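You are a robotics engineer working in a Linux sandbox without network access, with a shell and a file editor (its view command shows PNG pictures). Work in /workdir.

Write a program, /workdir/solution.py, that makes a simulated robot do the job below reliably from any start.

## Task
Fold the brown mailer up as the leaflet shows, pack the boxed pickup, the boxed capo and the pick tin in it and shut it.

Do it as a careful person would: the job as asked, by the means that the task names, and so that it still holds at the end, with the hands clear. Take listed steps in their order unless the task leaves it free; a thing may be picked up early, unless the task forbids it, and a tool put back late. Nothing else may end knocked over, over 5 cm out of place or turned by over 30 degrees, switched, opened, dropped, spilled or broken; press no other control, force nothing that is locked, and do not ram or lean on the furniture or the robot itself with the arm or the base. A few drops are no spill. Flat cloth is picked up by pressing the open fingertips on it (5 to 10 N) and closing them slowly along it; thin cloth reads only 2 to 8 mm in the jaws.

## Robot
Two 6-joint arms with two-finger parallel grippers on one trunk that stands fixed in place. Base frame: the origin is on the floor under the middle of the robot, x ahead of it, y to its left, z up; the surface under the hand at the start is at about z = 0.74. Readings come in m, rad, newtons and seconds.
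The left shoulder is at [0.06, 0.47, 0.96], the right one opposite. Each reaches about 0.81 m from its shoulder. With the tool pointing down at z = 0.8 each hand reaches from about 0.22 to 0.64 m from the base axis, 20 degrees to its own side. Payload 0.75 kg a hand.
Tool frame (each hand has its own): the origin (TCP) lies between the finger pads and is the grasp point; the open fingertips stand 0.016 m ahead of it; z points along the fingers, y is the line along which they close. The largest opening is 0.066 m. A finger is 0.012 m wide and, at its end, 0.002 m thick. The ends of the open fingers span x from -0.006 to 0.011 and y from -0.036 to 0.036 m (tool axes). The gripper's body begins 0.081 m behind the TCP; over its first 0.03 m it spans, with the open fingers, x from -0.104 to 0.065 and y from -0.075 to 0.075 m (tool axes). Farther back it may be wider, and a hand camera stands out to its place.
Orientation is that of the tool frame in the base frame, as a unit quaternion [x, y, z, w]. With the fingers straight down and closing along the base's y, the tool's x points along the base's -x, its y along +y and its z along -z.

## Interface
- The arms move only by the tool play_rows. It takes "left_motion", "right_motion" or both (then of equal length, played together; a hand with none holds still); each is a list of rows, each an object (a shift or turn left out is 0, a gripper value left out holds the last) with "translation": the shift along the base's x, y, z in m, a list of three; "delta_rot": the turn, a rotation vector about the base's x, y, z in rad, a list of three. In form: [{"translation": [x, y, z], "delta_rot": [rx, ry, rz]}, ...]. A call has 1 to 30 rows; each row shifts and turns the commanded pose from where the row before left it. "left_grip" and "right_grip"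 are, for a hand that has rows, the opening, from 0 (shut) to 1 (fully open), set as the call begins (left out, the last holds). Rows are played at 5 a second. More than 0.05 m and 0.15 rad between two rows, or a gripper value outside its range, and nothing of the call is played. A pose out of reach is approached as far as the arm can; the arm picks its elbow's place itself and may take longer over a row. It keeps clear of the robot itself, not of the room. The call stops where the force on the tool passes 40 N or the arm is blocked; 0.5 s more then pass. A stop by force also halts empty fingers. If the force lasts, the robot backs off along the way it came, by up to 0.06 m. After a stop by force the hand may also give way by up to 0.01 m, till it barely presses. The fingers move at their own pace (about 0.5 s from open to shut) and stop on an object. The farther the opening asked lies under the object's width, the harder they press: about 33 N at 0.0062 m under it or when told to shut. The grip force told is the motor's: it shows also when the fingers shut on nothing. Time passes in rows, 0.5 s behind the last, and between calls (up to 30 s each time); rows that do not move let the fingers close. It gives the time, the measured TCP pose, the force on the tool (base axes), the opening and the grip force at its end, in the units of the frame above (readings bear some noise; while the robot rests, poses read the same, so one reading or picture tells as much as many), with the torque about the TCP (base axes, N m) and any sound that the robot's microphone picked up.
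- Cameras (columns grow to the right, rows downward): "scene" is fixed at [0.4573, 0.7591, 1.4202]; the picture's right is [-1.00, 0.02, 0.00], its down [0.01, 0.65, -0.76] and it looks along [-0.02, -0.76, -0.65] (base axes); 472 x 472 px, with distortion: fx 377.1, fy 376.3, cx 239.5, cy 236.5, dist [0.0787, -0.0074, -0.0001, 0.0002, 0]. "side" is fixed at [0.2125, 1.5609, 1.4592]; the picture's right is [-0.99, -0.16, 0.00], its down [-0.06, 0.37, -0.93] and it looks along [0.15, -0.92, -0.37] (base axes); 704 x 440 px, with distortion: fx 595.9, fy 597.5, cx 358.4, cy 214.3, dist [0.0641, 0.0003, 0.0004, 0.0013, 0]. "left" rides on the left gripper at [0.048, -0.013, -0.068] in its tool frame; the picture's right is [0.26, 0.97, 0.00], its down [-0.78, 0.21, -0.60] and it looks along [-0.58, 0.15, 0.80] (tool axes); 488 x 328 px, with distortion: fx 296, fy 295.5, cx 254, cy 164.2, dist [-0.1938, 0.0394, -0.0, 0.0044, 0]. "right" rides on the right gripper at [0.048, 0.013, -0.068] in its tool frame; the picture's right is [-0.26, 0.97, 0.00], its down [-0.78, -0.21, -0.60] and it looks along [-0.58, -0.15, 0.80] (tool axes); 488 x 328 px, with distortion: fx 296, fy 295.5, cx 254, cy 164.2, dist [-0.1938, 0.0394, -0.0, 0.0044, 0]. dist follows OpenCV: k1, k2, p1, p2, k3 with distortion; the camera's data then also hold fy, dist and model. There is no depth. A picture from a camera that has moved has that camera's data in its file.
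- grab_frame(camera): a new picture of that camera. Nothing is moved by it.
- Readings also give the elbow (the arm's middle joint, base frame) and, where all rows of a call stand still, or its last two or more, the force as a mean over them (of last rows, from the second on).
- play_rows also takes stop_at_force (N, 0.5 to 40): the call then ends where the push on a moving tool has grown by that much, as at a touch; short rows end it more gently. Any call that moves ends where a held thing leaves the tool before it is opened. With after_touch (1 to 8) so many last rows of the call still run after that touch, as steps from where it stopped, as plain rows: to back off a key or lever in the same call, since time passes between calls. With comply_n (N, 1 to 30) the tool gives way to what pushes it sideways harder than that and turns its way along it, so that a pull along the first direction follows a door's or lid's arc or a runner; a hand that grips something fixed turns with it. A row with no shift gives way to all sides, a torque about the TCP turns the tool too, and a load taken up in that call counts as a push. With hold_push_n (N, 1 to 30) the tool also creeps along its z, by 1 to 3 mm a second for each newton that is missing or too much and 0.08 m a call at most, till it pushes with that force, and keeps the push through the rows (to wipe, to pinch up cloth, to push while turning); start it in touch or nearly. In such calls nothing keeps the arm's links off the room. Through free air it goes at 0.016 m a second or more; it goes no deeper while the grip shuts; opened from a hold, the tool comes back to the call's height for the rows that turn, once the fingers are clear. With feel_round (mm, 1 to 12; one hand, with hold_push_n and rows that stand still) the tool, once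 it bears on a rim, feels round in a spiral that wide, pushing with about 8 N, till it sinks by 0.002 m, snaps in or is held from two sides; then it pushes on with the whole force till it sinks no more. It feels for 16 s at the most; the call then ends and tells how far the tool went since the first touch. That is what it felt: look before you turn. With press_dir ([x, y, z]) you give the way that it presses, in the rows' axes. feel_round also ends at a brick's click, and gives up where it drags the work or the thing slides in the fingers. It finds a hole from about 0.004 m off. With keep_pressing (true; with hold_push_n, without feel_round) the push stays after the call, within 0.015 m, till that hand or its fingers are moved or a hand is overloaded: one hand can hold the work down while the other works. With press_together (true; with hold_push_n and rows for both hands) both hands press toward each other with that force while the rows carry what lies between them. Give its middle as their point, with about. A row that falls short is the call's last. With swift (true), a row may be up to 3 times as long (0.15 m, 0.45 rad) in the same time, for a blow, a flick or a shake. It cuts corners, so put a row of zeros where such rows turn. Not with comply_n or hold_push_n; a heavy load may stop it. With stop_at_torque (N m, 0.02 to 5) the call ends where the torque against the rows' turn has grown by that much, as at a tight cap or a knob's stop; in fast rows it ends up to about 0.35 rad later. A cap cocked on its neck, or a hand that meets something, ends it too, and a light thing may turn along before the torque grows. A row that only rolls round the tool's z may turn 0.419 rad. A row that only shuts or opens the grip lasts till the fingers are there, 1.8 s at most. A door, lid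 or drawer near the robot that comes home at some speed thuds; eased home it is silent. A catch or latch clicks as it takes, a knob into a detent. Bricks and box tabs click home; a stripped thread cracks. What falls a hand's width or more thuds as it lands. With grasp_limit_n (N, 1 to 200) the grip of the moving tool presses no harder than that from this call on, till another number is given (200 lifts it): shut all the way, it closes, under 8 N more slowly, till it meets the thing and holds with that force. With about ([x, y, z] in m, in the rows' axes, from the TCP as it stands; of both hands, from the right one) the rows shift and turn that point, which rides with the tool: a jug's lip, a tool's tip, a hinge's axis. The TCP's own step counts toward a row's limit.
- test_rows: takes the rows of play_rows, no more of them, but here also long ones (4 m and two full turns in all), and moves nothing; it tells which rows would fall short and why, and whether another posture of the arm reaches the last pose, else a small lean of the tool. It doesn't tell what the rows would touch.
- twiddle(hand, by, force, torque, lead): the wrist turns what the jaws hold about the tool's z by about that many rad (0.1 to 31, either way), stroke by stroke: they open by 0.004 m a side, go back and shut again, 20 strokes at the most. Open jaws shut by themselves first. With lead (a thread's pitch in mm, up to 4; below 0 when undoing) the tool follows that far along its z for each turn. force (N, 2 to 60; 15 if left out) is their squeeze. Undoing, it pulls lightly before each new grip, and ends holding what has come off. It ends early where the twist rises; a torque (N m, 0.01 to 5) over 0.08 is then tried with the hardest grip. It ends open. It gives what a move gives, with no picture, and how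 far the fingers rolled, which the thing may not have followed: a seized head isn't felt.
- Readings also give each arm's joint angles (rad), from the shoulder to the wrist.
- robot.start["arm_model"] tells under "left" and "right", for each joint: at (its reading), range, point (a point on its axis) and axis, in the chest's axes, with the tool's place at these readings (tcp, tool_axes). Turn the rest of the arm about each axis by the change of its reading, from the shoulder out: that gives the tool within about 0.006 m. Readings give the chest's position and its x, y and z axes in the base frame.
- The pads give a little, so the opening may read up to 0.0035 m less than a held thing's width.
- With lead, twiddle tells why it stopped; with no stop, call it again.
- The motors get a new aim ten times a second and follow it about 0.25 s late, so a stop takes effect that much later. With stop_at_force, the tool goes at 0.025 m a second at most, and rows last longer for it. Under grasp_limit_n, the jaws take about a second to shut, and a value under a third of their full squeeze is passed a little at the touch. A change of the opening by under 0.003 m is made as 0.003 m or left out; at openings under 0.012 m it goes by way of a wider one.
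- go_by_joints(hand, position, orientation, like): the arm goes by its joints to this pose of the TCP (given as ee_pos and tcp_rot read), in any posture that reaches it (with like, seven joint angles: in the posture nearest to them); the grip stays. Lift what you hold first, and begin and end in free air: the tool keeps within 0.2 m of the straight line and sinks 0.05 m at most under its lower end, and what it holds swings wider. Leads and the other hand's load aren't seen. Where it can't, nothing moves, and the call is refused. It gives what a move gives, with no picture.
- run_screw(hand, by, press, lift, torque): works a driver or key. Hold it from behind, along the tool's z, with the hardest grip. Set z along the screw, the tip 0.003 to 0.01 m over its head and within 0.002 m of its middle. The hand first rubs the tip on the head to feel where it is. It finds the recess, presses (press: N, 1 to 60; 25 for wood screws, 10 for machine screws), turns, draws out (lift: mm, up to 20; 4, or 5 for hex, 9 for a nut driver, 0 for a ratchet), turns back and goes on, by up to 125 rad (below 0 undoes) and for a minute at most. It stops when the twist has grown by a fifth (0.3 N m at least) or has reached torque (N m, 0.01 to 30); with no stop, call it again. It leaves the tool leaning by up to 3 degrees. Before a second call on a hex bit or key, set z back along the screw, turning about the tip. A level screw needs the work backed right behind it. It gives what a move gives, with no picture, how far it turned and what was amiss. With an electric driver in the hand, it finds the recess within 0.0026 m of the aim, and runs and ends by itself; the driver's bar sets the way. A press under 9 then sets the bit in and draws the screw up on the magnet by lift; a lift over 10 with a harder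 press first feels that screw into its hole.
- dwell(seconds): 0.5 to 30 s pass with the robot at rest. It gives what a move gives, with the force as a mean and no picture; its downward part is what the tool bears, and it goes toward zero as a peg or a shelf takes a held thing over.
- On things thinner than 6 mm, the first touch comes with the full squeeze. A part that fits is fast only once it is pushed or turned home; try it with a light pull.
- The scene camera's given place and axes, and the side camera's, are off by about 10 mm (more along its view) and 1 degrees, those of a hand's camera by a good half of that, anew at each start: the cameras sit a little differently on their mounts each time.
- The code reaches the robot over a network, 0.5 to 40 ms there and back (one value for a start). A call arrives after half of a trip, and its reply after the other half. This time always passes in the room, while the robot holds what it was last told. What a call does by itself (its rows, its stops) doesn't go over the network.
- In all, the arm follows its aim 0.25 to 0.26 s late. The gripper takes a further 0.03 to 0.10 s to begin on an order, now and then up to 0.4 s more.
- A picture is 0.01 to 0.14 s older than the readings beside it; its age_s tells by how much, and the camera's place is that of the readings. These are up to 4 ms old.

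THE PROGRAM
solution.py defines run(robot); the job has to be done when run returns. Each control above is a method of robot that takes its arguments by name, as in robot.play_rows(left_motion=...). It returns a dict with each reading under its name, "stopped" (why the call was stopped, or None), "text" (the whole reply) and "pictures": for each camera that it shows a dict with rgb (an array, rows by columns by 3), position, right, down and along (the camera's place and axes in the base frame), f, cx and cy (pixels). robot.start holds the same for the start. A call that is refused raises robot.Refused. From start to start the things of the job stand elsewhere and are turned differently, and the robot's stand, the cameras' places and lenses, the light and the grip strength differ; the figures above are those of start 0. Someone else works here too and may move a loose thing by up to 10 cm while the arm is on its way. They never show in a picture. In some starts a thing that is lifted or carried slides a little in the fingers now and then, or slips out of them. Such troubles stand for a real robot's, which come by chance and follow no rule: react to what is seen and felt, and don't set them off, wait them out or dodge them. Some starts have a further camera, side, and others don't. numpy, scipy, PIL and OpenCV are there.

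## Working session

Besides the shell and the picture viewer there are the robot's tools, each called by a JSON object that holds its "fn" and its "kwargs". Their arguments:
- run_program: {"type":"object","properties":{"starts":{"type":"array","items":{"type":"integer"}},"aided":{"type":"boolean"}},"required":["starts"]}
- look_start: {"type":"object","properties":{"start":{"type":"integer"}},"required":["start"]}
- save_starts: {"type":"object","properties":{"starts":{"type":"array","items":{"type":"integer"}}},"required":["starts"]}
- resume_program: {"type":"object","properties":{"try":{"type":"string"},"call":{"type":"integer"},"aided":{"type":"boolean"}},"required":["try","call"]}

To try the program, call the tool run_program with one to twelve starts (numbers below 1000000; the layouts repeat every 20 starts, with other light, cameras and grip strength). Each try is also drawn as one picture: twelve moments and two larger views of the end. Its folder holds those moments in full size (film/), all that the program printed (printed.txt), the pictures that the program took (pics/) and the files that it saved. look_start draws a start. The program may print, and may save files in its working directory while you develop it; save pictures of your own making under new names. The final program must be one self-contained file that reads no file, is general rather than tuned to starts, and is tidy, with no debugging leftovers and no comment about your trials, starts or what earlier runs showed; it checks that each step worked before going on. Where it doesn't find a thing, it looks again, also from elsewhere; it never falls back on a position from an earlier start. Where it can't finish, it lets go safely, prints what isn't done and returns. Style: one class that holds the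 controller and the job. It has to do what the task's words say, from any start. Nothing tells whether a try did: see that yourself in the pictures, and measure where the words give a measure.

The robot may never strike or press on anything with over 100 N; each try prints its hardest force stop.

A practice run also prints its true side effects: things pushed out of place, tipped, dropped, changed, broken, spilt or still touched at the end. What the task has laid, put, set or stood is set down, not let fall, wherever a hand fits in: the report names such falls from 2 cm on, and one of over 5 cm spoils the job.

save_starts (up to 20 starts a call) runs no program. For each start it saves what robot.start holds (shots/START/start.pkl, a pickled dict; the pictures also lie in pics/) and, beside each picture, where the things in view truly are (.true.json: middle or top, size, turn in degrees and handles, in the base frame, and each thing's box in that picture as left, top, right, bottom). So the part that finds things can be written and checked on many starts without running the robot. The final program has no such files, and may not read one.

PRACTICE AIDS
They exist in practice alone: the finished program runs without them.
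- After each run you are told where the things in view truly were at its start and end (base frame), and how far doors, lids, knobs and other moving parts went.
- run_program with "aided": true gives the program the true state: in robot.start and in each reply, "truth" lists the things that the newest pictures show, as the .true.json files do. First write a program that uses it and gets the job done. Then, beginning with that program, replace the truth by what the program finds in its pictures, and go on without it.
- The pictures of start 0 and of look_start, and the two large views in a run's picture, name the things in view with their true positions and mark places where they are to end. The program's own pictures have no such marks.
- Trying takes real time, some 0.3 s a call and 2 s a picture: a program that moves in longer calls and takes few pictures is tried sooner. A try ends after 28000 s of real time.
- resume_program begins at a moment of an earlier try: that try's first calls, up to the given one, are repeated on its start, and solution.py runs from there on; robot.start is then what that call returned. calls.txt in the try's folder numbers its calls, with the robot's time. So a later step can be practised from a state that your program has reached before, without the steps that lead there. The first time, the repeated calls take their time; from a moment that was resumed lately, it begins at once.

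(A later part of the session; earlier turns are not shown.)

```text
truly, at the end (base frame, m): brown mailer middle [0.359, 0.084, 0.741], turned -13.0 degrees; boxed pickup middle [0.605, -0.084, 0.76], turned 132.0 degrees; brown mailer inside top [0.36, 0.088, 0.743], turned -13.0 degrees; boxed capo middle [0.491, -0.187, 0.758], turned 132.0 degrees; pick tin middle [0.548, -0.135, 0.757], turned 132.0 degrees; brown mailer tuck flap middle [0.373, 0.145, 0.961], turned to 0.8 degrees (shut 90.0, open 0.0); brown mailer left lid wing middle [0.259, 0.171, 0.871], turned to 0.4 degrees (shut 90.0, open 0.0); brown mailer lid middle [0.373, 0.144, 0.87], turned to -0.7 degrees (shut 90.0, open 0.0); brown mailer back wall middle [0.373, 0.144, 0.776], turned to 89.9 degrees (shut 90.0, open 0.0); brown mailer right lid wing middle [0.488, 0.118, 0.871], turned to -1.3 degrees (shut 90.0, open 0.0); mailer leaflet middle [0.589, 0.48, 0.873], turned -44.0 degrees; brown mailer left back ear middle [0.269, 0.14, 0.775], turned to 89.6 degrees (shut 90.0, open 0.0); brown mailer left wall top middle [0.261, 0.107, 0.811], turned to 81.6 degrees (shut 90.0, open 0.0); brown mailer left inner wall middle [0.265, 0.106, 0.778], turned to 97.7 degrees (shut 90.0, open 0.0); brown mailer left outer wall middle [0.258, 0.107, 0.776], turned to 89.7 degrees (shut 90.0, open 0.0); red goods board middle [0.549, -0.134, 0.744], turned 132.0 degrees
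truly, parts that move: brown mailer back wall turns from 90 (shut) to 0 (open) degrees: -0 at the start, -0.5 to 92.1 on the way, 89.9 at the end; brown mailer lid turns from 90 (shut) to 0 (open) degrees: -0 at the start, -1.1 to 4.4 on the way, -0.7 at the end; brown mailer right back ear turns from 90 (shut) to 0 (open) degrees: 0 at the start, 0 to 158 on the way, 89.6 at the end; brown mailer right lid wing turns from 90 (shut) to 0 (open) degrees: 0 at the start, -2.4 to 0.8 on the way, -1.3 at the end; brown mailer right outer wall turns from 90 (shut) to 0 (open) degrees: 0 at the start, 0 to 90.3 on the way, 89.6 at the end; brown mailer left back ear turns from 90 (shut) to 0 (open) degrees: 0 at the start, 0 to 150.5 on the way, 89.6 at the end; brown mailer right front ear turns from 90 (shut) to 0 (open) degrees: -0 at the start, -27.9 to 149.3 on the way, 89.6 at the end; brown mailer right inner wall turns from 90 (shut) to 0 (open) degrees: 0 at the start, -0.5 to 110.1 on the way, 96.2 at the end
TROUBLE 527 the edge did not come up ['right_hook', 'fold_up', 'fold_flat', 'catch_edge']
TROUBLE 593 the arm was stopped: stopped in row 28 (right hand): the force on the tool passed its limit at 40 N (the readings are from after the stop); the commanded pose is now the measured one ['right_hook', 'fold_up', 'fold_flat', 'push_over']
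TROUBLE 1045 the right hand has no room to look from ['pack', 'find_good', 'find_good', 'peer']
TROUBLE 1064 the right hand has no room to look from ['pack', 'find_good', 'find_good', 'peer']
TROUBLE 1083 the right hand has no room to look from ['pack', 'find_good', 'find_good', 'peer']
last done: rolling the left side wall cpu 44

start 404: the program ran to its end; ended at 1739 s after 1097 calls; force stops 1, the hardest at 40 N; side effects: none; picture: runs/070_start404/film.png
truly, at the start (base frame, m): brown mailer middle [0.401, 0.32, 0.741], turned -100.0 degrees; boxed pickup middle [0.428, -0.061, 0.76], turned 154.0 degrees; brown mailer inside top [0.405, 0.32, 0.743], turned -100.0 degrees; boxed capo middle [0.361, -0.2, 0.758], turned 154.0 degrees; pick tin middle [0.395, -0.13, 0.757], turned 154.0 degrees; brown mailer front wall middle [0.307, 0.338, 0.741], turned to 0.0 degrees (shut 90.0, open 0.0); brown mailer right outer wall middle [0.377, 0.185, 0.741], turned to 0.0 degrees (shut 90.0, open 0.0); brown mailer back wall middle [0.496, 0.303, 0.741], turned to -0.0 degrees (shut 90.0, open 0.0); brown mailer right front ear middle [0.285, 0.212, 0.741], turned to -0.0 degrees (shut 90.0, open 0.0); brown mailer right back ear middle [0.472, 0.178, 0.741], turned to 0.0 degrees (shut 90.0, open 0.0); brown mailer right wall top middle [0.37, 0.147, 0.741], turned to 0.0 degrees (shut 90.0, open 0.0); brown mailer left outer wall middle [0.426, 0.456, 0.741], turned to 0.0 degrees (shut 90.0, open 0.0); brown mailer right inner wall middle [0.363, 0.111, 0.741], turned to 0.0 degrees (shut 90.0, open 0.0); red goods board middle [0.396, -0.128, 0.744], turned 154.0 degrees; brown mailer left front ear middle [0.331, 0.463, 0.741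], turned to -0.0 degrees (shut 90.0, open 0.0); brown mailer left back ear middle [0.517, 0.429, 0.741], turned to 0.0 degrees (shut 90.0, open 0.0)
truly, at the end (base frame, m): brown mailer left wall top middle [0.379, 0.228, 0.811], turned to 82.6 degrees (shut 90.0, open 0.0); brown mailer left outer wall middle [0.379, 0.231, 0.776], turned to 89.6 degrees (shut 90.0, open 0.0); red goods board middle [0.406, -0.157, 0.744], turned 145.0 degrees; brown mailer left inner wall middle [0.379, 0.224, 0.777], turned to 96.8 degrees (shut 90.0, open 0.0); brown mailer left lid wing middle [0.38, 0.217, 0.783], turned to 96.1 degrees (shut 90.0, open 0.0); brown mailer lid middle [0.379, 0.128, 0.808], turned to 91.1 degrees (shut 90.0, open 0.0); brown mailer front wall middle [0.317, 0.128, 0.776], turned to 89.2 degrees (shut 90.0, open 0.0); brown mailer tuck flap middle [0.32, 0.128, 0.775], turned to 88.5 degrees (shut 90.0, open 0.0); brown mailer back wall middle [0.44, 0.128, 0.776], turned to 91.1 degrees (shut 90.0, open 0.0); brown mailer right wall top middle [0.379, 0.028, 0.811], turned to 84.7 degrees (shut 90.0, open 0.0); brown mailer right outer wall middle [0.379, 0.024, 0.776], turned to 89.6 degrees (shut 90.0, open 0.0); brown mailer right inner wall middle [0.379, 0.031, 0.777], turned to 94.7 degrees (shut 90.0, open 0.0); orange patch cord middle [0.669, -0.214, 0.752]; orange jack plug middle [0.652, -0.096, 0.756], turned -179.0 degrees; orange jack plug middle [0.686, -0.096, 0.756], turned -180.0 degrees; blue patch cord middle [0.743, -0.214, 0.752]
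truly, parts that move: brown mailer front wall turns from 90 (shut) to 0 (open) degrees: 0 at the start, 0 to 147.1 on the way, 89.2 at the end; brown mailer right outer wall turns from 90 (shut) to 0 (open) degrees: 0 at the start, 0 to 90.3 on the way, 89.6 at the end; brown mailer back wall turns from 90 (shut) to 0 (open) degrees: -0 at the start, -0.5 to 92.2 on the way, 91.1 at the end; brown mailer right front ear turns from 90 (shut) to 0 (open) degrees: -0 at the start, -27.9 to 149.3 on the way, 89.5 at the end; brown mailer right back ear turns from 90 (shut) to 0 (open) degrees: 0 at the start, 0 to 151.2 on the way, 89.6 at the end; brown mailer right wall top turns from 90 (shut) to 0 (open) degrees: 0 at the start, 0 to 149.3 on the way, 84.7 at the end; brown mailer left outer wall turns from 90 (shut) to 0 (open) degrees: 0 at the start, 0 to 90.4 on the way, 89.6 at the end; brown mailer right inner wall turns from 90 (shut) to 0 (open) degrees: 0 at the start, 0 to 110.6 on the way, 94.7 at the end
TROUBLE 405 the arm was stopped: stopped in row 29 (right hand): the force on the tool passed its limit at 40 N (the readings are from after the stop); the commanded pose is now the measured one ['right_hook', 'fold_up', 'fold_flat', 'push_over']
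last done: shutting the lid cpu 47

start 406: the program ran to its end; ended at 727 s after 493 calls; force stops 3, the hardest at 40 N; side effects: none; picture: runs/070_start406/film.png
truly, at the start (base frame, m): brown mailer middle [0.294, 0.084, 0.741], turned -115.0 degrees; boxed pickup middle [0.313, -0.288, 0.76], turned -73.0 degrees; brown mailer inside top [0.298, 0.082, 0.743], turned -115.0 degrees; boxed capo middle [0.461, -0.244, 0.758], turned -73.0 degrees; pick tin middle [0.387, -0.266, 0.757], turned -73.0 degrees; brown mailer back wall middle [0.381, 0.043, 0.741], turned to -0.0 degrees (shut 90.0, open 0.0); red goods board middle [0.385, -0.267, 0.744], turned -73.0 degrees; orange jack plug middle [0.552, -0.246, 0.756], turned -179.0 degrees; brown mailer right back ear middle [0.326, -0.072, 0.741], turned to 0.0 degrees (shut 90.0, open 0.0); orange patch cord middle [0.569, -0.364, 0.752]; brown mailer lid middle [0.466, 0.003, 0.741], turned to -0.0 degrees (shut 90.0, open 0.0); brown mailer left back ear middle [0.434, 0.159, 0.741], turned to 0.0 degrees (shut 90.0, open 0.0); orange jack plug middle [0.586, -0.246, 0.756], turned -180.0 degrees; brown mailer right outer wall middle [0.235, -0.041, 0.741], turned to 0.0 degrees (shut 90.0, open 0.0); brown mailer right lid wing middle [0.417, -0.104, 0.741], turned to 0.0 degrees (shut 90.0, open 0.0); brown mailer left outer wall middle [0.353, 0.209, 0.741], turned to 0.0 degrees (shut 90.0, open 0.0)
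truly, at the end (base frame, m): brown mailer middle [0.298, 0.241, 0.742], turned -93.0 degrees; boxed pickup middle [0.313, -0.288, 0.76], turned -73.0 degrees; brown mailer inside top [0.302, 0.241, 0.743], turned -93.0 degrees; boxed capo middle [0.461, -0.244, 0.758], turned -73.0 degrees; pick tin middle [0.387, -0.266, 0.757], turned -73.0 degrees; brown mailer left inner wall middle [0.306, 0.407, 0.782], turned to 11.8 degrees (shut 90.0, open 0.0); red goods board middle [0.385, -0.267, 0.744], turned -73.0 degrees; brown mailer left wall top middle [0.306, 0.413, 0.745], turned to 88.5 degrees (shut 90.0, open 0.0); brown mailer left outer wall middle [0.304, 0.379, 0.742], turned to 0.0 degrees (shut 90.0, open 0.0); brown mailer left back ear middle [0.397, 0.336, 0.769], turned to 89.0 degrees (shut 90.0, open 0.0); orange jack plug middle [0.552, -0.246, 0.756], turned -179.0 degrees; brown mailer left front ear middle [0.209, 0.373, 0.742], turned to 0.0 degrees (shut 90.0, open 0.0); brown mailer left lid wing middle [0.494, 0.349, 0.742], turned to 0.0 degrees (shut 90.0, open 0.0); orange patch cord middle [0.569, -0.364, 0.752]; orange jack plug middle [0.586, -0.246, 0.756], turned -180.0 degrees; green band t-shirt middle [0.489, 0.744, 0.786], its own corners (two of the hem, then the upper outer ends) [[0.587, 0.701, 0.742], [0.555, 0.72, 0.741], [0.585, 0.784, 0.77], [0.585, 0.769, 0.744]], the middle of its top edge [0.43, 0.765, 0.819], 13% lying open
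truly, parts that move: brown mailer back wall turns from 90 (shut) to 0 (open) degrees: -0 at the start, -0.1 to -0 on the way, -0 at the end; brown mailer right back ear turns from 90 (shut) to 0 (open) degrees: 0 at the start, 0 to 152.6 on the way, 90.8 at the end; brown mailer lid turns from 90 (shut) to 0 (open) degrees: -0 at the start, -0 to 0.1 on the way, 0.1 at the end; brown mailer left back ear turns from 90 (shut) to 0 (open) degrees: 0 at the start, 0 to 149.6 on the way, 89 at the end; brown mailer right outer wall turns from 90 (shut) to 0 (open) degrees: 0 at the start, 0 to 3.6 on the way, 0.4 at the end; brown mailer right lid wing turns from 90 (shut) to 0 (open) degrees: 0 at the start, 0 to 0.3 on the way, 0.3 at the end; brown mailer left outer wall turns from 90 (shut) to 0 (open) degrees: 0 at the start, 0 to 3.7 on the way, 0 at the end; brown mailer left inner wall turns from 90 (shut) to 0 (open) degrees: 0 at the start, 0 to 26.9 on the way, 11.8 at the end
TROUBLE 391 the arm was stopped: stopped in row 23 (left hand): the force on the tool passed its limit at 40 N (the readings are from after the stop); the commanded pose is now the measured one ['right_hook', 'fold_up', 'fold_flat', 'push_over']
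TROUBLE 425 the arm was stopped: stopped in row 16 (left hand): the force on the tool passed its limit at 40 N (the readings are from after the stop); the commanded pose is now the measured one ['right_hook', 'fold_up', 'fold_flat', 'push_over']
TROUBLE 479 the arm was stopped: stopped in row 19 (left hand): the force on the tool passed its limit at 40 N (the readings are from after the stop); the commanded pose is now the measured one ['right_hook', 'fold_up', 'fold_flat', 'push_over']
last done: creasing the left side wall cpu 23

start 408: the program ran to its end; ended at 1750 s after 1139 calls; force stops 1, the hardest at 40 N; side effects: none; picture: runs/070_start408/film.png
truly, at the start (base frame, m): brown mailer middle [0.367, 0.207, 0.741], turned -71.0 degrees; boxed pickup middle [0.457, -0.231, 0.76], turned 65.0 degrees; brown mailer inside top [0.371, 0.208, 0.743], turned -71.0 degrees; boxed capo middle [0.317, -0.166, 0.758], turned 65.0 degrees; pick tin middle [0.387, -0.199, 0.757], turned 65.0 degrees; brown mailer right front ear middle [0.32, 0.056, 0.741], turned to -0.0 degrees (shut 90.0, open 0.0); brown mailer front wall middle [0.277, 0.176, 0.741], turned to 0.0 degrees (shut 90.0, open 0.0); brown mailer right outer wall middle [0.413, 0.077, 0.741], turned to 0.0 degrees (shut 90.0, open 0.0); brown mailer right wall top middle [0.425, 0.041, 0.741], turned to 0.0 degrees (shut 90.0, open 0.0); brown mailer right inner wall middle [0.437, 0.006, 0.741], turned to 0.0 degrees (shut 90.0, open 0.0); brown mailer right back ear middle [0.499, 0.118, 0.741], turned to 0.0 degrees (shut 90.0, open 0.0); red goods board middle [0.389, -0.2, 0.744], turned 65.0 degrees; brown mailer back wall middle [0.458, 0.239, 0.741],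 turned to -0.0 degrees (shut 90.0, open 0.0); brown mailer left front ear middle [0.236, 0.297, 0.741], turned to -0.0 degrees (shut 90.0, open 0.0); brown mailer left outer wall middle [0.322, 0.338, 0.741], turned to 0.0 degrees (shut 90.0, open 0.0); brown mailer right lid wing middle [0.586, 0.158, 0.741], turned to 0.0 degrees (shut 90.0, open 0.0)
truly, at the end (base frame, m): red goods board middle [0.389, -0.2, 0.744], turned 65.0 degrees; brown mailer left wall top middle [0.393, 0.229, 0.811], turned to 81.7 degrees (shut 90.0, open 0.0); brown mailer left outer wall middle [0.393, 0.233, 0.776], turned to 89.7 degrees (shut 90.0, open 0.0); brown mailer left lid wing middle [0.393, 0.218, 0.783], turned to 97.3 degrees (shut 90.0, open 0.0); brown mailer lid middle [0.393, 0.129, 0.808], turned to 91.1 degrees (shut 90.0, open 0.0); brown mailer front wall middle [0.331, 0.129, 0.776], turned to 89.2 degrees (shut 90.0, open 0.0); brown mailer tuck flap middle [0.334, 0.129, 0.775], turned to 88.5 degrees (shut 90.0, open 0.0); brown mailer back wall middle [0.453, 0.129, 0.776], turned to 91.1 degrees (shut 90.0, open 0.0); brown mailer right wall top middle [0.393, 0.029, 0.811], turned to 85.6 degrees (shut 90.0, open 0.0); brown mailer right outer wall middle [0.393, 0.026, 0.776], turned to 89.6 degrees (shut 90.0, open 0.0); brown mailer right inner wall middle [0.393, 0.033, 0.777], turned to 93.8 degrees (shut 90.0, open 0.0); orange jack plug middle [0.652, -0.196, 0.756], turned -179.0 degrees; orange patch cord middle [0.669, -0.314, 0.752]; orange jack plug middle [0.686, -0.196, 0.756], turned -180.0 degrees; blue jack plug middle [0.726, -0.196, 0.756], turned -2.0 degrees; blue patch cord middle [0.743, -0.314, 0.752]
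truly, parts that move: brown mailer right front ear turns from 90 (shut) to 0 (open) degrees: -0 at the start, -33.9 to 149.1 on the way, 89.5 at the end; brown mailer front wall turns from 90 (shut) to 0 (open) degrees: 0 at the start, 0 to 148.4 on the way, 89.2 at the end; brown mailer right outer wall turns from 90 (shut) to 0 (open) degrees: 0 at the start, 0 to 90.3 on the way, 89.6 at the end; brown mailer right wall top turns from 90 (shut) to 0 (open) degrees: 0 at the start, 0 to 156.5 on the way, 85.6 at the end; brown mailer right inner wall turns from 90 (shut) to 0 (open) degrees: 0 at the start, 0 to 110.9 on the way, 93.8 at the end; brown mailer right back ear turns from 90 (shut) to 0 (open) degrees: 0 at the start, 0 to 156.6 on the way, 89.6 at the end; brown mailer back wall turns from 90 (shut) to 0 (open) degrees: -0 at the start, -0.5 to 92.2 on the way, 91.1 at the end; brown mailer left front ear turns from 90 (shut) to 0 (open) degrees: -0 at the start, -33.9 to 143.2 on the way, 89.6 at the end
TROUBLE 413 the arm was stopped: stopped in row 23 (left hand): the force on the tool passed its limit at 40 N (the readings are from after the stop); the commanded pose is now the measured one ['right_hook', 'fold_up', 'fold_flat', 'push_over']
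last done: shutting the lid cpu 59

start 409: the program ran to its end; ended at 1856 s after 1179 calls; force stops 2, the hardest at 40 N; side effects: none; picture: runs/070_start409/film.png
truly, at the start (base frame, m): brown mailer middle [0.283, 0.055, 0.741], turned -123.0 degrees; boxed pickup middle [0.256, -0.338, 0.76], turned -35.0 degrees; brown mailer inside top [0.286, 0.053, 0.743], turned -123.0 degrees; boxed capo middle [0.344, -0.212, 0.758], turned -35.0 degrees; pick tin middle [0.3, -0.275, 0.757], turned -35.0 degrees; brown mailer back wall middle [0.364, 0.003, 0.741], turned to -0.0 degrees (shut 90.0, open 0.0); brown mailer right outer wall middle [0.208, -0.061, 0.741], turned to 0.0 degrees (shut 90.0, open 0.0); brown mailer right back ear middle [0.293, -0.103, 0.741], turned to 0.0 degrees (shut 90.0, open 0.0); brown mailer right wall top middle [0.187, -0.092, 0.741], turned to 0.0 degrees (shut 90.0, open 0.0); brown mailer front wall middle [0.203, 0.107, 0.741], turned to 0.0 degrees (shut 90.0, open 0.0); brown mailer lid middle [0.443, -0.048, 0.741], turned to -0.0 degrees (shut 90.0, open 0.0); brown mailer right lid wing middle [0.379, -0.148, 0.741], turned to 0.0 degrees (shut 90.0, open 0.0); brown mailer right inner wall middle [0.167, -0.124, 0.741], turned to 0.0 degrees (shut 90.0, open 0.0); brown mailer left back ear middle [0.432, 0.111, 0.741], turned to 0.0 degrees (shut 90.0, open 0.0); brown mailer left outer wall middle [0.358, 0.171, 0.741], turned to 0.0 degrees (shut 90.0, open 0.0); brown mailer left front ear middle [0.273, 0.214, 0.741], turned to -0.0 degrees (shut 90.0, open 0.0)
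truly, at the end (base frame, m): brown mailer middle [0.385, 0.128, 0.741], turned -90.0 degrees; red goods board middle [0.298, -0.277, 0.744], turned -35.0 degrees; brown mailer left wall top middle [0.385, 0.228, 0.811], turned to 83.2 degrees (shut 90.0, open 0.0); brown mailer left outer wall middle [0.385, 0.231, 0.776], turned to 89.6 degrees (shut 90.0, open 0.0); brown mailer left front ear middle [0.351, 0.228, 0.775], turned to 89.5 degrees (shut 90.0, open 0.0); brown mailer left inner wall middle [0.385, 0.224, 0.777], turned to 96.2 degrees (shut 90.0, open 0.0); brown mailer left lid wing middle [0.386, 0.216, 0.783], turned to 97.4 degrees (shut 90.0, open 0.0); orange jack plug middle [0.552, -0.246, 0.756], turned -179.0 degrees; orange patch cord middle [0.569, -0.364, 0.752]; orange jack plug middle [0.586, -0.246, 0.756], turned -180.0 degrees; brown mailer lid middle [0.385, 0.128, 0.808], turned to 91.1 degrees (shut 90.0, open 0.0); brown mailer front wall middle [0.323, 0.128, 0.776], turned to 89.2 degrees (shut 90.0, open 0.0); brown mailer tuck flap middle [0.326, 0.128, 0.775], turned to 88.5 degrees (shut 90.0, open 0.0); brown mailer back wall middle [0.446, 0.128, 0.776], turned to 91.1 degrees (shut 90.0, open 0.0); blue jack plug middle [0.626, -0.246, 0.756], turned -2.0 degrees; brown mailer right wall top middle [0.385, 0.028, 0.811], turned to 85.4 degrees (shut 90.0, open 0.0)
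truly, parts that move: brown mailer back wall turns from 90 (shut) to 0 (open) degrees: -0 at the start, -0.6 to 92.2 on the way, 91.1 at the end; brown mailer right outer wall turns from 90 (shut) to 0 (open) degrees: 0 at the start, 0 to 90.3 on the way, 89.6 at the end; brown mailer right back ear turns from 90 (shut) to 0 (open) degrees: 0 at the start, 0 to 155.4 on the way, 89.6 at the end; brown mailer right wall top turns from 90 (shut) to 0 (open) degrees: 0 at the start, 0 to 143.3 on the way, 85.4 at the end; brown mailer front wall turns from 90 (shut) to 0 (open) degrees: 0 at the start, 0 to 144.1 on the way, 89.2 at the end; brown mailer lid turns from 90 (shut) to 0 (open) degrees: -0 at the start, -2.9 to 91.1 on the way, 91.1 at the end; brown mailer right lid wing turns from 90 (shut) to 0 (open) degrees: 0 at the start, -2.8 to 162.5 on the way, 96.7 at the end; brown mailer right inner wall turns from 90 (shut) to 0 (open) degrees: 0 at the start, 0 to 110.9 on the way, 94.1 at the end
TROUBLE 419 the arm was stopped: stopped in row 28 (left hand): the force on the tool passed its limit at 40 N (the readings are from after the stop); the commanded pose is now the measured one ['right_hook', 'fold_up', 'fold_flat', 'push_over']
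TROUBLE 472 the arm was stopped: stopped in row 24 (left hand): the force on the tool passed its limit at 40 N (the readings are from after the stop); the commanded pose is now the measured one ['right_hook', 'fold_up', 'fold_flat', 'push_over']
last done: shutting the lid cpu 47

start 412: the program ran to its end; ended at 1782 s after 1136 calls; force stops 1, the hardest at 40 N; side effects: none; picture: runs/070_start412/film.png
truly, at the start (base frame, m): brown mailer middle [0.276, 0.172, 0.741], turned -61.0 degrees; boxed pickup middle [0.307, -0.162, 0.76], turned -164.0 degrees; brown mailer inside top [0.28, 0.174, 0.743], turned -61.0 degrees; boxed capo middle [0.349, -0.31, 0.758], turned -164.0 degrees; pick tin middle [0.328, -0.236, 0.757], turned -164.0 degrees; brown mailer right outer wall middle [0.343, 0.052, 0.741], turned to 0.0 degrees (shut 90.0, open 0.0); brown mailer right back ear middle [0.421, 0.107, 0.741], turned to 0.0 degrees (shut 90.0, open 0.0); brown mailer right wall top middle [0.361, 0.018, 0.741], turned to 0.0 degrees (shut 90.0, open 0.0); brown mailer back wall middle [0.36, 0.219, 0.741], turned to -0.0 degrees (shut 90.0, open 0.0); brown mailer right front ear middle [0.255, 0.015, 0.741], turned to -0.0 degrees (shut 90.0, open 0.0); brown mailer right inner wall middle [0.379, -0.014, 0.741], turned to 0.0 degrees (shut 90.0, open 0.0); brown mailer front wall middle [0.192, 0.126, 0.741], turned to 0.0 degrees (shut 90.0, open 0.0); brown mailer right lid wing middle [0.5, 0.162, 0.741], turned to 0.0 degrees (shut 90.0, open 0.0); brown mailer lid middle [0.443, 0.265, 0.741], turned to -0.0 degrees (shut 90.0, open 0.0); red goods board middle [0.327, -0.234, 0.744], turned -164.0 degrees; brown mailer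 left outer wall middle [0.209, 0.293, 0.741], turned to 0.0 degrees (shut 90.0, open 0.0)
truly, at the end (base frame, m): red goods board middle [0.328, -0.234, 0.744], turned -164.0 degrees; brown mailer left wall top middle [0.387, 0.232, 0.811], turned to 82.5 degrees (shut 90.0, open 0.0); brown mailer left outer wall middle [0.387, 0.235, 0.776], turned to 89.6 degrees (shut 90.0, open 0.0); brown mailer left inner wall middle [0.387, 0.228, 0.777], turned to 96.9 degrees (shut 90.0, open 0.0); brown mailer left lid wing middle [0.388, 0.22, 0.783], turned to 97.5 degrees (shut 90.0, open 0.0); orange jack plug middle [0.552, -0.196, 0.756], turned -179.0 degrees; orange patch cord middle [0.569, -0.314, 0.752]; brown mailer lid middle [0.386, 0.131, 0.808], turned to 91.1 degrees (shut 90.0, open 0.0); orange jack plug middle [0.586, -0.196, 0.756], turned -180.0 degrees; brown mailer front wall middle [0.324, 0.132, 0.776], turned to 89.2 degrees (shut 90.0, open 0.0); brown mailer tuck flap middle [0.327, 0.132, 0.775], turned to 88.5 degrees (shut 90.0, open 0.0); brown mailer back wall middle [0.447, 0.131, 0.776], turned to 91.1 degrees (shut 90.0, open 0.0); brown mailer right wall top middle [0.385, 0.031, 0.811], turned to 85.3 degrees (shut 90.0, open 0.0); blue jack plug middle [0.626, -0.196, 0.756], turned -2.0 degrees; brown mailer right outer wall middle [0.385, 0.028, 0.776], turned to 89.6 degrees (shut 90.0, open 0.0); blue patch cord middle [0.643, -0.314, 0.752]
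truly, parts that move: brown mailer right outer wall turns from 90 (shut) to 0 (open) degrees: 0 at the start, 0 to 90.4 on the way, 89.6 at the end; brown mailer right back ear turns from 90 (shut) to 0 (open) degrees: 0 at the start, 0 to 156.4 on the way, 89.6 at the end; brown mailer right wall top turns from 90 (shut) to 0 (open) degrees: 0 at the start, 0 to 147.1 on the way, 85.3 at the end; brown mailer back wall turns from 90 (shut) to 0 (open) degrees: -0 at the start, -0.5 to 92.2 on the way, 91.1 at the end; brown mailer right front ear turns from 90 (shut) to 0 (open) degrees: -0 at the start, -28.3 to 151.1 on the way, 89.5 at the end; brown mailer right inner wall turns from 90 (shut) to 0 (open) degrees: 0 at the start, 0 to 110.5 on the way, 94.1 at the end; brown mailer front wall turns from 90 (shut) to 0 (open) degrees: 0 at the start, 0 to 147.2 on the way, 89.2 at the end; brown mailer right lid wing turns from 90 (shut) to 0 (open) degrees: 0 at the start, -2.5 to 164 on the way, 94.8 at the end
TROUBLE 811 the arm was stopped: stopped in row 4 (right hand): the held thing left the tool; the commanded pose is now the measured one ['pack', 'pick', 'move', 'move_hands']
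TROUBLE 818 the arm was stopped: stopped in row 2 (right hand): the force on the tool passed its limit at 40 N (the readings are from after the stop); the commanded pose is now the measured one ['clear_hands', 'set_down', 'touch_down', 'move']
WRONG 892 boxed capo [-10.5   1.2 179.5]
last done: shutting the lid cpu 49

start 414: the program ran to its end; ended at 1697 s after 1097 calls; force stops 2, the hardest at 40 N; side effects: none; picture: runs/070_start414/film.png
truly, at the start (base frame, m): brown mailer middle [0.293, 0.119, 0.741], turned -103.0 degrees; boxed pickup middle [0.414, -0.248, 0.76], turned 113.0 degrees; brown mailer inside top [0.297, 0.118, 0.743], turned -103.0 degrees; boxed capo middle [0.273, -0.308, 0.758], turned 113.0 degrees; pick tin middle [0.344, -0.278, 0.757], turned 113.0 degrees; red goods board middle [0.345, -0.277, 0.744], turned 113.0 degrees; brown mailer right inner wall middle [0.245, -0.089, 0.741], turned to 0.0 degrees (shut 90.0, open 0.0); orange jack plug middle [0.552, -0.246, 0.756], turned -179.0 degrees; brown mailer right wall top middle [0.253, -0.052, 0.741], turned to 0.0 degrees (shut 90.0, open 0.0); brown mailer right back ear middle [0.356, -0.026, 0.741], turned to 0.0 degrees (shut 90.0, open 0.0); brown mailer right lid wing middle [0.452, -0.038, 0.741], turned to 0.0 degrees (shut 90.0, open 0.0); orange jack plug middle [0.586, -0.246, 0.756], turned -180.0 degrees; brown mailer right outer wall middle [0.262, -0.015, 0.741], turned to 0.0 degrees (shut 90.0, open 0.0); brown mailer front wall middle [0.199, 0.14, 0.741], turned to 0.0 degrees (shut 90.0, open 0.0); brown mailer right front ear middle [0.172, 0.016, 0.741], turned to -0.0 degrees (shut 90.0, open 0.0); brown mailer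 back wall middle [0.386, 0.098, 0.741], turned to -0.0 degrees (shut 90.0, open 0.0)
truly, at the end (base frame, m): brown mailer middle [0.345, 0.082, 0.741], turned -14.0 degrees; boxed pickup middle [0.352, 0.09, 0.754], turned 78.0 degrees; brown mailer inside top [0.346, 0.086, 0.743], turned -14.0 degrees; boxed capo middle [0.401, 0.07, 0.752], turned 75.0 degrees; pick tin middle [0.295, 0.097, 0.751], turned 76.0 degrees; red goods board middle [0.345, -0.277, 0.744], turned 113.0 degrees; brown mailer tuck flap middle [0.36, 0.143, 0.961], turned to 0.4 degrees (shut 90.0, open 0.0); brown mailer left lid wing middle [0.245, 0.171, 0.871], turned to 0.5 degrees (shut 90.0, open 0.0); brown mailer lid middle [0.36, 0.143, 0.87], turned to -0.5 degrees (shut 90.0, open 0.0); brown mailer back wall middle [0.36, 0.142, 0.776], turned to 89.9 degrees (shut 90.0, open 0.0); orange jack plug middle [0.552, -0.246, 0.756], turned -179.0 degrees; brown mailer right lid wing middle [0.474, 0.115, 0.871], turned to -1.3 degrees (shut 90.0, open 0.0); brown mailer left back ear middle [0.256, 0.139, 0.775], turned to 89.6 degrees (shut 90.0, open 0.0); brown mailer left wall top middle [0.248, 0.106, 0.811], turned to 81.0 degrees (shut 90.0, open 0.0); orange jack plug middle [0.586, -0.246, 0.756], turned -180.0 degrees; orange patch cord middle [0.569, -0.364, 0.752]
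truly, parts that move: brown mailer right inner wall turns from 90 (shut) to 0 (open) degrees: 0 at the start, -0.7 to 110.8 on the way, 96.2 at the end; brown mailer right wall top turns from 90 (shut) to 0 (open) degrees: 0 at the start, 0 to 149.5 on the way, 83.2 at the end; brown mailer right back ear turns from 90 (shut) to 0 (open) degrees: 0 at the start, 0 to 155.3 on the way, 89.6 at the end; brown mailer right lid wing turns from 90 (shut) to 0 (open) degrees: 0 at the start, -2.5 to 0.9 on the way, -1.3 at the end; brown mailer right outer wall turns from 90 (shut) to 0 (open) degrees: 0 at the start, 0 to 90.3 on the way, 89.6 at the end; brown mailer front wall turns from 90 (shut) to 0 (open) degrees: 0 at the start, 0 to 147 on the way, 89.4 at the end; brown mailer right front ear turns from 90 (shut) to 0 (open) degrees: -0 at the start, -27.9 to 147.7 on the way, 89.5 at the end; brown mailer back wall turns from 90 (shut) to 0 (open) degrees: -0 at the start, -0.5 to 92.2 on the way, 89.9 at the end
TROUBLE 448 the arm was stopped: stopped in row 22 (left hand): the force on the tool passed its limit at 40 N (the readings are from after the stop); the commanded pose is now the measured one ['right_hook', 'fold_up', 'fold_flat', 'push_over']
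TROUBLE 481 the arm was stopped: stopped in row 14 (left hand): the force on the tool passed its limit at 40 N (the readings are from after the stop); the commanded pose is now the measured one ['right_hook', 'fold_up', 'fold_flat', 'push_over']
TROUBLE 992 the pick tin is not in its place ['pack']
TROUBLE 1042 something is in the way beside the pick tin ['pack', 'pick']
TROUBLE 1085 something is in the way beside the pick tin ['pack', 'pick']
last done: packing the boxed capo cpu 47

start 415: the program ran to its end; ended at 1775 s after 1159 calls; force stops 0; side effects: none; picture: runs/070_start415/film.png
truly, at the start (base frame, m): brown mailer middle [0.264, 0.215, 0.741], turned -62.0 degrees; boxed pickup middle [0.297, -0.226, 0.76], turned -60.0 degrees; brown mailer inside top [0.267, 0.217, 0.743], turned -62.0 degrees; boxed capo middle [0.43, -0.149, 0.758], turned -60.0 degrees; pick tin middle [0.363, -0.188, 0.757], turned -60.0 degrees; brown mailer right outer wall middle [0.329, 0.093, 0.741], turned to 0.0 degrees (shut 90.0, open 0.0); brown mailer right wall top middle [0.347, 0.06, 0.741], turned to 0.0 degrees (shut 90.0, open 0.0); brown mailer right back ear middle [0.408, 0.147, 0.741], turned to 0.0 degrees (shut 90.0, open 0.0); brown mailer right inner wall middle [0.364, 0.027, 0.741], turned to 0.0 degrees (shut 90.0, open 0.0); brown mailer right front ear middle [0.241, 0.058, 0.741], turned to -0.0 degrees (shut 90.0, open 0.0); red goods board middle [0.362, -0.189, 0.744], turned -60.0 degrees; brown mailer back wall middle [0.349, 0.26, 0.741], turned to -0.0 degrees (shut 90.0, open 0.0); brown mailer front wall middle [0.179, 0.17, 0.741], turned to 0.0 degrees (shut 90.0, open 0.0); brown mailer right lid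 wing middle [0.488, 0.201, 0.741], turned to 0.0 degrees (shut 90.0, open 0.0); brown mailer lid middle [0.432, 0.305, 0.741], turned to -0.0 degrees (shut 90.0, open 0.0); brown mailer left outer wall middle [0.199, 0.337, 0.741], turned to 0.0 degrees (shut 90.0, open 0.0)
truly, at the end (base frame, m): brown mailer left wall top middle [0.384, 0.235, 0.811], turned to 81.0 degrees (shut 90.0, open 0.0); red goods board middle [0.363, -0.187, 0.744], turned -60.0 degrees; brown mailer left outer wall middle [0.384, 0.239, 0.776], turned to 89.7 degrees (shut 90.0, open 0.0); brown mailer left front ear middle [0.349, 0.235, 0.775], turned to 89.6 degrees (shut 90.0, open 0.0); brown mailer left inner wall middle [0.384, 0.232, 0.778], turned to 98.4 degrees (shut 90.0, open 0.0); brown mailer left lid wing middle [0.385, 0.224, 0.783], turned to 97.2 degrees (shut 90.0, open 0.0); orange patch cord middle [0.569, -0.264, 0.752]; orange jack plug middle [0.552, -0.146, 0.756], turned -179.0 degrees; brown mailer lid middle [0.386, 0.135, 0.808], turned to 91.1 degrees (shut 90.0, open 0.0); brown mailer front wall middle [0.323, 0.134, 0.776], turned to 89.2 degrees (shut 90.0, open 0.0); orange jack plug middle [0.586, -0.146, 0.756], turned -180.0 degrees; brown mailer tuck flap middle [0.326, 0.134, 0.775], turned to 88.5 degrees (shut 90.0, open 0.0); brown mailer back wall middle [0.446, 0.136, 0.776], turned to 91.1 degrees (shut 90.0, open 0.0); brown mailer right wall top middle [0.387, 0.035, 0.811], turned to 85.1 degrees (shut 90.0, open 0.0); blue patch cord middle [0.643, -0.264, 0.752]; blue jack plug middle [0.626, -0.146, 0.756], turned -2.0 degrees
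truly, parts that move: brown mailer right outer wall turns from 90 (shut) to 0 (open) degrees: 0 at the start, 0 to 90.3 on the way, 89.6 at the end; brown mailer right wall top turns from 90 (shut) to 0 (open) degrees: 0 at the start, 0 to 144.8 on the way, 85.1 at the end; brown mailer right back ear turns from 90 (shut) to 0 (open) degrees: 0 at the start, 0 to 155.4 on the way, 89.6 at the end; brown mailer right inner wall turns from 90 (shut) to 0 (open) degrees: 0 at the start, 0 to 110.4 on the way, 94.3 at the end; brown mailer right front ear turns from 90 (shut) to 0 (open) degrees: -0 at the start, -26.2 to 148.2 on the way, 89.5 at the end; brown mailer back wall turns from 90 (shut) to 0 (open) degrees: -0 at the start, -0.5 to 92.2 on the way, 91.1 at the end; brown mailer front wall turns from 90 (shut) to 0 (open) degrees: 0 at the start, 0 to 145.9 on the way, 89.2 at the end; brown mailer right lid wing turns from 90 (shut) to 0 (open) degrees: 0 at the start, -2.5 to 162.7 on the way, 96.7 at the end
TROUBLE 809 the arm was stopped: stopped in row 8 (right hand): the held thing left the tool; the commanded pose is now the measured one ['pack', 'place', 'travel', 'move']
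last done: shutting the lid cpu 47

start 416: the program ran to its end; ended at 1047 s after 698 calls; force stops 0; side effects: none; picture: runs/070_start416/film.png
truly, at the start (base frame, m): brown mailer middle [0.352, 0.249, 0.741], turned -74.0 degrees; boxed pickup middle [0.449, -0.235, 0.76], turned 14.0 degrees; brown mailer inside top [0.356, 0.25, 0.743], turned -74.0 degrees; boxed capo middle [0.411, -0.085, 0.758], turned 14.0 degrees; pick tin middle [0.43, -0.16, 0.757], turned 14.0 degrees; red goods board middle [0.431, -0.162, 0.744], turned 14.0 degrees; brown mailer right inner wall middle [0.411, 0.044, 0.741], turned to 0.0 degrees (shut 90.0, open 0.0); orange jack plug middle [0.602, -0.146, 0.756], turned -179.0 degrees; brown mailer right wall top middle [0.401, 0.08, 0.741], turned to 0.0 degrees (shut 90.0, open 0.0); orange jack plug middle [0.636, -0.146, 0.756], turned -180.0 degrees; brown mailer right outer wall middle [0.39, 0.116, 0.741], turned to 0.0 degrees (shut 90.0, open 0.0); brown mailer right front ear middle [0.296, 0.1, 0.741], turned to -0.0 degrees (shut 90.0, open 0.0); brown mailer front wall middle [0.26, 0.222, 0.741], turned to 0.0 degrees (shut 90.0, open 0.0); orange patch cord middle [0.619, -0.264, 0.752]; blue jack plug middle [0.676, -0.146, 0.756], turned -2.0 degrees; brown mailer right back ear middle [0.479, 0.152, 0.741], turned to 0.0 degrees (shut 90.0, open 0.0)
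truly, at the end (base frame, m): brown mailer middle [0.301, 0.259, 0.742], turned -91.0 degrees; boxed pickup middle [0.449, -0.235, 0.76], turned 14.0 degrees; brown mailer inside top [0.305, 0.259, 0.743], turned -91.0 degrees; boxed capo middle [0.411, -0.085, 0.758], turned 14.0 degrees; pick tin middle [0.43, -0.16, 0.757], turned 14.0 degrees; brown mailer left inner wall middle [0.302, 0.426, 0.783], turned to 6.9 degrees (shut 90.0, open 0.0); brown mailer left wall top middle [0.303, 0.431, 0.746], turned to 90.6 degrees (shut 90.0, open 0.0); brown mailer left outer wall middle [0.302, 0.397, 0.742], turned to 1.0 degrees (shut 90.0, open 0.0); brown mailer left back ear middle [0.397, 0.358, 0.769], turned to 90.9 degrees (shut 90.0, open 0.0); red goods board middle [0.431, -0.162, 0.744], turned 14.0 degrees; brown mailer left front ear middle [0.207, 0.388, 0.742], turned to 0.1 degrees (shut 90.0, open 0.0); brown mailer left lid wing middle [0.493, 0.375, 0.742], turned to 0.0 degrees (shut 90.0, open 0.0); orange patch cord middle [0.619, -0.264, 0.752]; orange jack plug middle [0.602, -0.146, 0.756], turned -179.0 degrees; brown mailer back wall middle [0.397, 0.258, 0.742], turned to -0.0 degrees (shut 90.0, open 0.0); orange jack plug middle [0.636, -0.146, 0.756], turned -180.0 degrees
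truly, parts that move: brown mailer right inner wall turns from 90 (shut) to 0 (open) degrees: 0 at the start, -0.1 to 21.3 on the way, 8 at the end; brown mailer right wall top turns from 90 (shut) to 0 (open) degrees: 0 at the start, 0 to 39.5 on the way, 19.1 at the end; brown mailer right outer wall turns from 90 (shut) to 0 (open) degrees: 0 at the start, 0 to 22.5 on the way, 10.1 at the end; brown mailer right front ear turns from 90 (shut) to 0 (open) degrees: -0 at the start, -0 to 0.1 on the way, 0.1 at the end; brown mailer front wall turns from 90 (shut) to 0 (open) degrees: 0 at the start, 0 to 0.1 on the way, 0.1 at the end; brown mailer right back ear turns from 90 (shut) to 0 (open) degrees: 0 at the start, 0 to 152.1 on the way, 90.3 at the end; brown mailer left outer wall turns from 90 (shut) to 0 (open) degrees: 0 at the start, 0 to 14.4 on the way, 1 at the end; brown mailer back wall turns from 90 (shut) to 0 (open) degrees: -0 at the start, -0.1 to 0.3 on the way, -0 at the end
TROUBLE 428 the edge did not come up ['left_hook', 'fold_up', 'fold_flat', 'catch_edge']
TROUBLE 562 the right top panel stands at 29 degrees ['right_hook', 'fold_up', 'expect']
TROUBLE 644 the right top panel stands at 38 degrees ['right_hook', 'fold_up', 'expect']
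TROUBLE 686 the right top panel stands at 36 degrees ['right_hook', 'fold_up', 'expect']
last done: creasing the left side wall cpu 38

start 417: the program ran to its end; ended at 1868 s after 1181 calls; force stops 2, the hardest at 40 N; side effects: none; picture: runs/070_start417/film.png
truly, at the start (base frame, m): brown mailer middle [0.344, 0.147, 0.741], turned -72.0 degrees; boxed pickup middle [0.454, -0.25, 0.76], turned 92.0 degrees; brown mailer inside top [0.348, 0.148, 0.743], turned -72.0 degrees; boxed capo middle [0.3, -0.256, 0.758], turned 92.0 degrees; pick tin middle [0.377, -0.253, 0.757], turned 92.0 degrees; red goods board middle [0.379, -0.253, 0.744], turned 92.0 degrees; orange jack plug middle [0.602, -0.246, 0.756], turned -179.0 degrees; orange patch cord middle [0.619, -0.364, 0.752]; brown mailer front wall middle [0.253, 0.117, 0.741], turned to 0.0 degrees (shut 90.0, open 0.0); orange jack plug middle [0.636, -0.246, 0.756], turned -180.0 degrees; brown mailer right front ear middle [0.294, -0.004, 0.741], turned to -0.0 degrees (shut 90.0, open 0.0); brown mailer right outer wall middle [0.387, 0.016, 0.741], turned to 0.0 degrees (shut 90.0, open 0.0); blue jack plug middle [0.676, -0.246, 0.756], turned -2.0 degrees; brown mailer right wall top middle [0.399, -0.02, 0.741], turned to 0.0 degrees (shut 90.0, open 0.0); blue patch cord middle [0.693, -0.364, 0.752]; brown mailer left front ear middle [0.214, 0.238, 0.741], turned to -0.0 degrees (shut 90.0, open 0.0)
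truly, at the end (base frame, m): red goods board middle [0.379, -0.253, 0.744], turned 92.0 degrees; brown mailer left wall top middle [0.392, 0.226, 0.811], turned to 82.5 degrees (shut 90.0, open 0.0); brown mailer left outer wall middle [0.392, 0.23, 0.776], turned to 89.6 degrees (shut 90.0, open 0.0); brown mailer left inner wall middle [0.392, 0.223, 0.777], turned to 96.8 degrees (shut 90.0, open 0.0); brown mailer left lid wing middle [0.393, 0.215, 0.783], turned to 97.4 degrees (shut 90.0, open 0.0); brown mailer lid middle [0.393, 0.126, 0.808], turned to 91.1 degrees (shut 90.0, open 0.0); orange jack plug middle [0.602, -0.246, 0.756], turned -179.0 degrees; brown mailer front wall middle [0.331, 0.126, 0.776], turned to 89.2 degrees (shut 90.0, open 0.0); brown mailer tuck flap middle [0.334, 0.126, 0.775], turned to 88.5 degrees (shut 90.0, open 0.0); brown mailer back wall middle [0.454, 0.127, 0.776], turned to 91.1 degrees (shut 90.0, open 0.0); orange patch cord middle [0.619, -0.364, 0.752]; orange jack plug middle [0.636, -0.246, 0.756], turned -180.0 degrees; brown mailer right wall top middle [0.393, 0.026, 0.811], turned to 85.4 degrees (shut 90.0, open 0.0); brown mailer right outer wall middle [0.393, 0.023, 0.776], turned to 89.6 degrees (shut 90.0, open 0.0); brown mailer right inner wall middle [0.393, 0.03, 0.777], turned to 94.0 degrees (shut 90.0, open 0.0); blue jack plug middle [0.676, -0.246, 0.756], turned -2.0 degrees
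truly, parts that move: brown mailer front wall turns from 90 (shut) to 0 (open) degrees: 0 at the start, 0 to 147 on the way, 89.2 at the end; brown mailer right front ear turns from 90 (shut) to 0 (open) degrees: -0 at the start, -27.9 to 149.4 on the way, 89.5 at the end; brown mailer right outer wall turns from 90 (shut) to 0 (open) degrees: 0 at the start, 0 to 90.3 on the way, 89.6 at the end; brown mailer right wall top turns from 90 (shut) to 0 (open) degrees: 0 at the start, 0 to 144 on the way, 85.4 at the end; brown mailer left front ear turns from 90 (shut) to 0 (open) degrees: -0 at the start, -27.9 to 143.2 on the way, 89.6 at the end; brown mailer left outer wall turns from 90 (shut) to 0 (open) degrees: 0 at the start, 0 to 90.4 on the way, 89.6 at the end; brown mailer left wall top turns from 90 (shut) to 0 (open) degrees: 0 at the start, 0 to 155.6 on the way, 82.5 at the end; brown mailer left back ear turns from 90 (shut) to 0 (open) degrees: 0 at the start, 0 to 153.6 on the way, 89.6 at the end
TROUBLE 421 the arm was stopped: stopped in row 25 (left hand): the force on the tool passed its limit at 40 N (the readings are from after the stop); the commanded pose is now the measured one ['right_hook', 'fold_up', 'fold_flat', 'push_over']
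TROUBLE 476 the arm was stopped: stopped in row 20 (left hand): the force on the tool passed its limit at 40 N (the readings are from after the stop); the commanded pose is now the measured one ['right_hook', 'fold_up', 'fold_flat', 'push_over']
last done: shutting the lid cpu 50
```

```bash
cd /workdir; cp -r src src_bak5; for s in 406 404; do echo == $s; sed -n '/^CHECK 3 /,/^CHECK 4 /p' runs/070_start$s/out.txt | cut -c1-220 | head -40; done
```

```text
== 406
CHECK 3 339 t=519 [294. 219. -94.] RBE=91 LBE=89 LI=12 LT=89
351 look r1 145:0.97 e[ 2.9  0.9 -1.1] d1.3 LT=101(89)~5
    6:0/53/2 13:4/49/2 20:8/49/3 28:14/49/3 36:21/49/2 38:25/42/2
388 caught: box[-1. -2.  1.] RI=6 RT=8 w65.8 e[ 0. -2.  2.]
Trouble in creasing the right side wall: the arm was stopped: stopped in row 23 (left hand): the force on the tool passed its limit at 40 N (the readings are from after the stop); the commanded pose is now the measured o
TROUBLE 391 the arm was stopped: stopped in row 23 (left hand): the force on the tool passed its limit at 40 N (the readings are from after the stop); the commanded pose is now the measured one ['right_hook', 'fold_up', 
394 trouble: box[-18.   4.   2.] RI=9 RT=12 w0.0 e[0. 0. 0.] w53.8 e[0. 0. 0.]
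409 look l1 218:0.99 e[ 0.5 -0.5 -0.7] d1.2 LT=99(89)~1 RT=18(10)~4
421 look r1 164:0.97 e[ 0.3  0.2 -0.9] d1.3 LT=98(89)~5 RT=17(10)~1
Trouble in creasing the right side wall: the arm was stopped: stopped in row 16 (left hand): the force on the tool passed its limit at 40 N (the readings are from after the stop); the commanded pose is now the measured o
TROUBLE 425 the arm was stopped: stopped in row 16 (left hand): the force on the tool passed its limit at 40 N (the readings are from after the stop); the commanded pose is now the measured one ['right_hook', 'fold_up', 
428 trouble: box[-6.  1.  1.]  w0.0 e[0. 0. 0.] w53.8 e[0. 0. 0.]
443 look l1 156:0.98 e[ 0.6 -0.  -0.7] d1.2 LBE=95(89)~5 LT=100(89)~1 RT=19(10)~1
448 pinch: box[-2. -1.  1.] LBE=95 RI=7 RT=10 w1.8 e[-2. -1. -1.]
455 look r1 200:0.96 e[ 1.8  0.7 -0.9] d1.3 LT=101(89)~2
463 look l1 120:0.99 e[ 0.1 -0.5 -0.7] d1.4 LT=101(89)~5
475 look r1 112:0.93 e[ 2.4 -0.2 -1. ] d1.2 LT=101(89)~5
Trouble in creasing the right side wall: the arm was stopped: stopped in row 19 (left hand): the force on the tool passed its limit at 40 N (the readings are from after the stop); the commanded pose is now the measured o
TROUBLE 479 the arm was stopped: stopped in row 19 (left hand): the force on the tool passed its limit at 40 N (the readings are from after the stop); the commanded pose is now the measured one ['right_hook', 'fold_up', 
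482 trouble: box[-9.  1.  1.] LBE=89 RT=12 w0.0 e[0. 0. 0.] w53.8 e[0. 0. 0.]
493 end: box[-16.  -1.   1.] RT=10
== 404
CHECK 3 356 t=569 [295. 221. -95.] RBE=90 LBE=92 LT=92 LI=8
368 look r1 180:0.87 e[ 0.4  1.1 -0.3] d1.5 LBE=98(92)~2 LT=99(92)~5
    6:0/54/3 13:4/54/2 20:8/52/3 28:15/52/3 36:23/52/2 38:24/50/2
402 caught: box[0. 1. 0.] RT=7 RI=6 w66.0 e[0. 1. 2.]
Trouble in creasing the right side wall: the arm was stopped: stopped in row 29 (right hand): the force on the tool passed its limit at 40 N (the readings are from after the stop); the commanded pose is now the measured 
TROUBLE 405 the arm was stopped: stopped in row 29 (right hand): the force on the tool passed its limit at 40 N (the readings are from after the stop); the commanded pose is now the measured one ['right_hook', 'fold_up',
408 trouble: box[-19.   7.   2.] RT=13 RI=11 w0.0 e[0. 0. 0.] w58.7 e[0. 0. 0.]
422 look l1 103:0.91 e[ 0.7 -0.1 -0.3] d1.9 LBE=98(92)~5 LT=99(91)~5 RT=16(10)~1
427 pinch: box[-1. -1.  0.] RT=10 RI=8 LBE=98 w1.9 e[-2. -2.  1.]
434 look r1 207:0.91 e[ 2.4  0.1 -0.6] d1.2 LT=101(91)~1
442 look l1 132:0.99 e[ 0.6  0.1 -0.2] d1.1 LT=99(91)~1
454 look r1 131:0.97 e[ 3.5  0.2 -0.5] d1.3 LT=99(91)~5
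460 up: box[-12.  -0.   2.] RO=8 RT=27 RI=31 LBE=92 w54.2 e[ 4.  4. -2.]
462 top: box[-12.  -0.   2.] RO=-0 RT=148 RI=24 w54.1 e[2. 3. 2.]
465 free: box[-12.  -0.   2.] RT=87 RI=14 w53.9 e[-1.  1. -0.]
470 look r1 135:0.99 e[ 1.  -1.6  0.1] d1.2 LT=99(91)~5 RT=95(87)~4
CHECK 4 473 t=751 [300. 238. -91.] RBE=90 RT=87 RI=14 LBE=92 LT=91 LI=8
```

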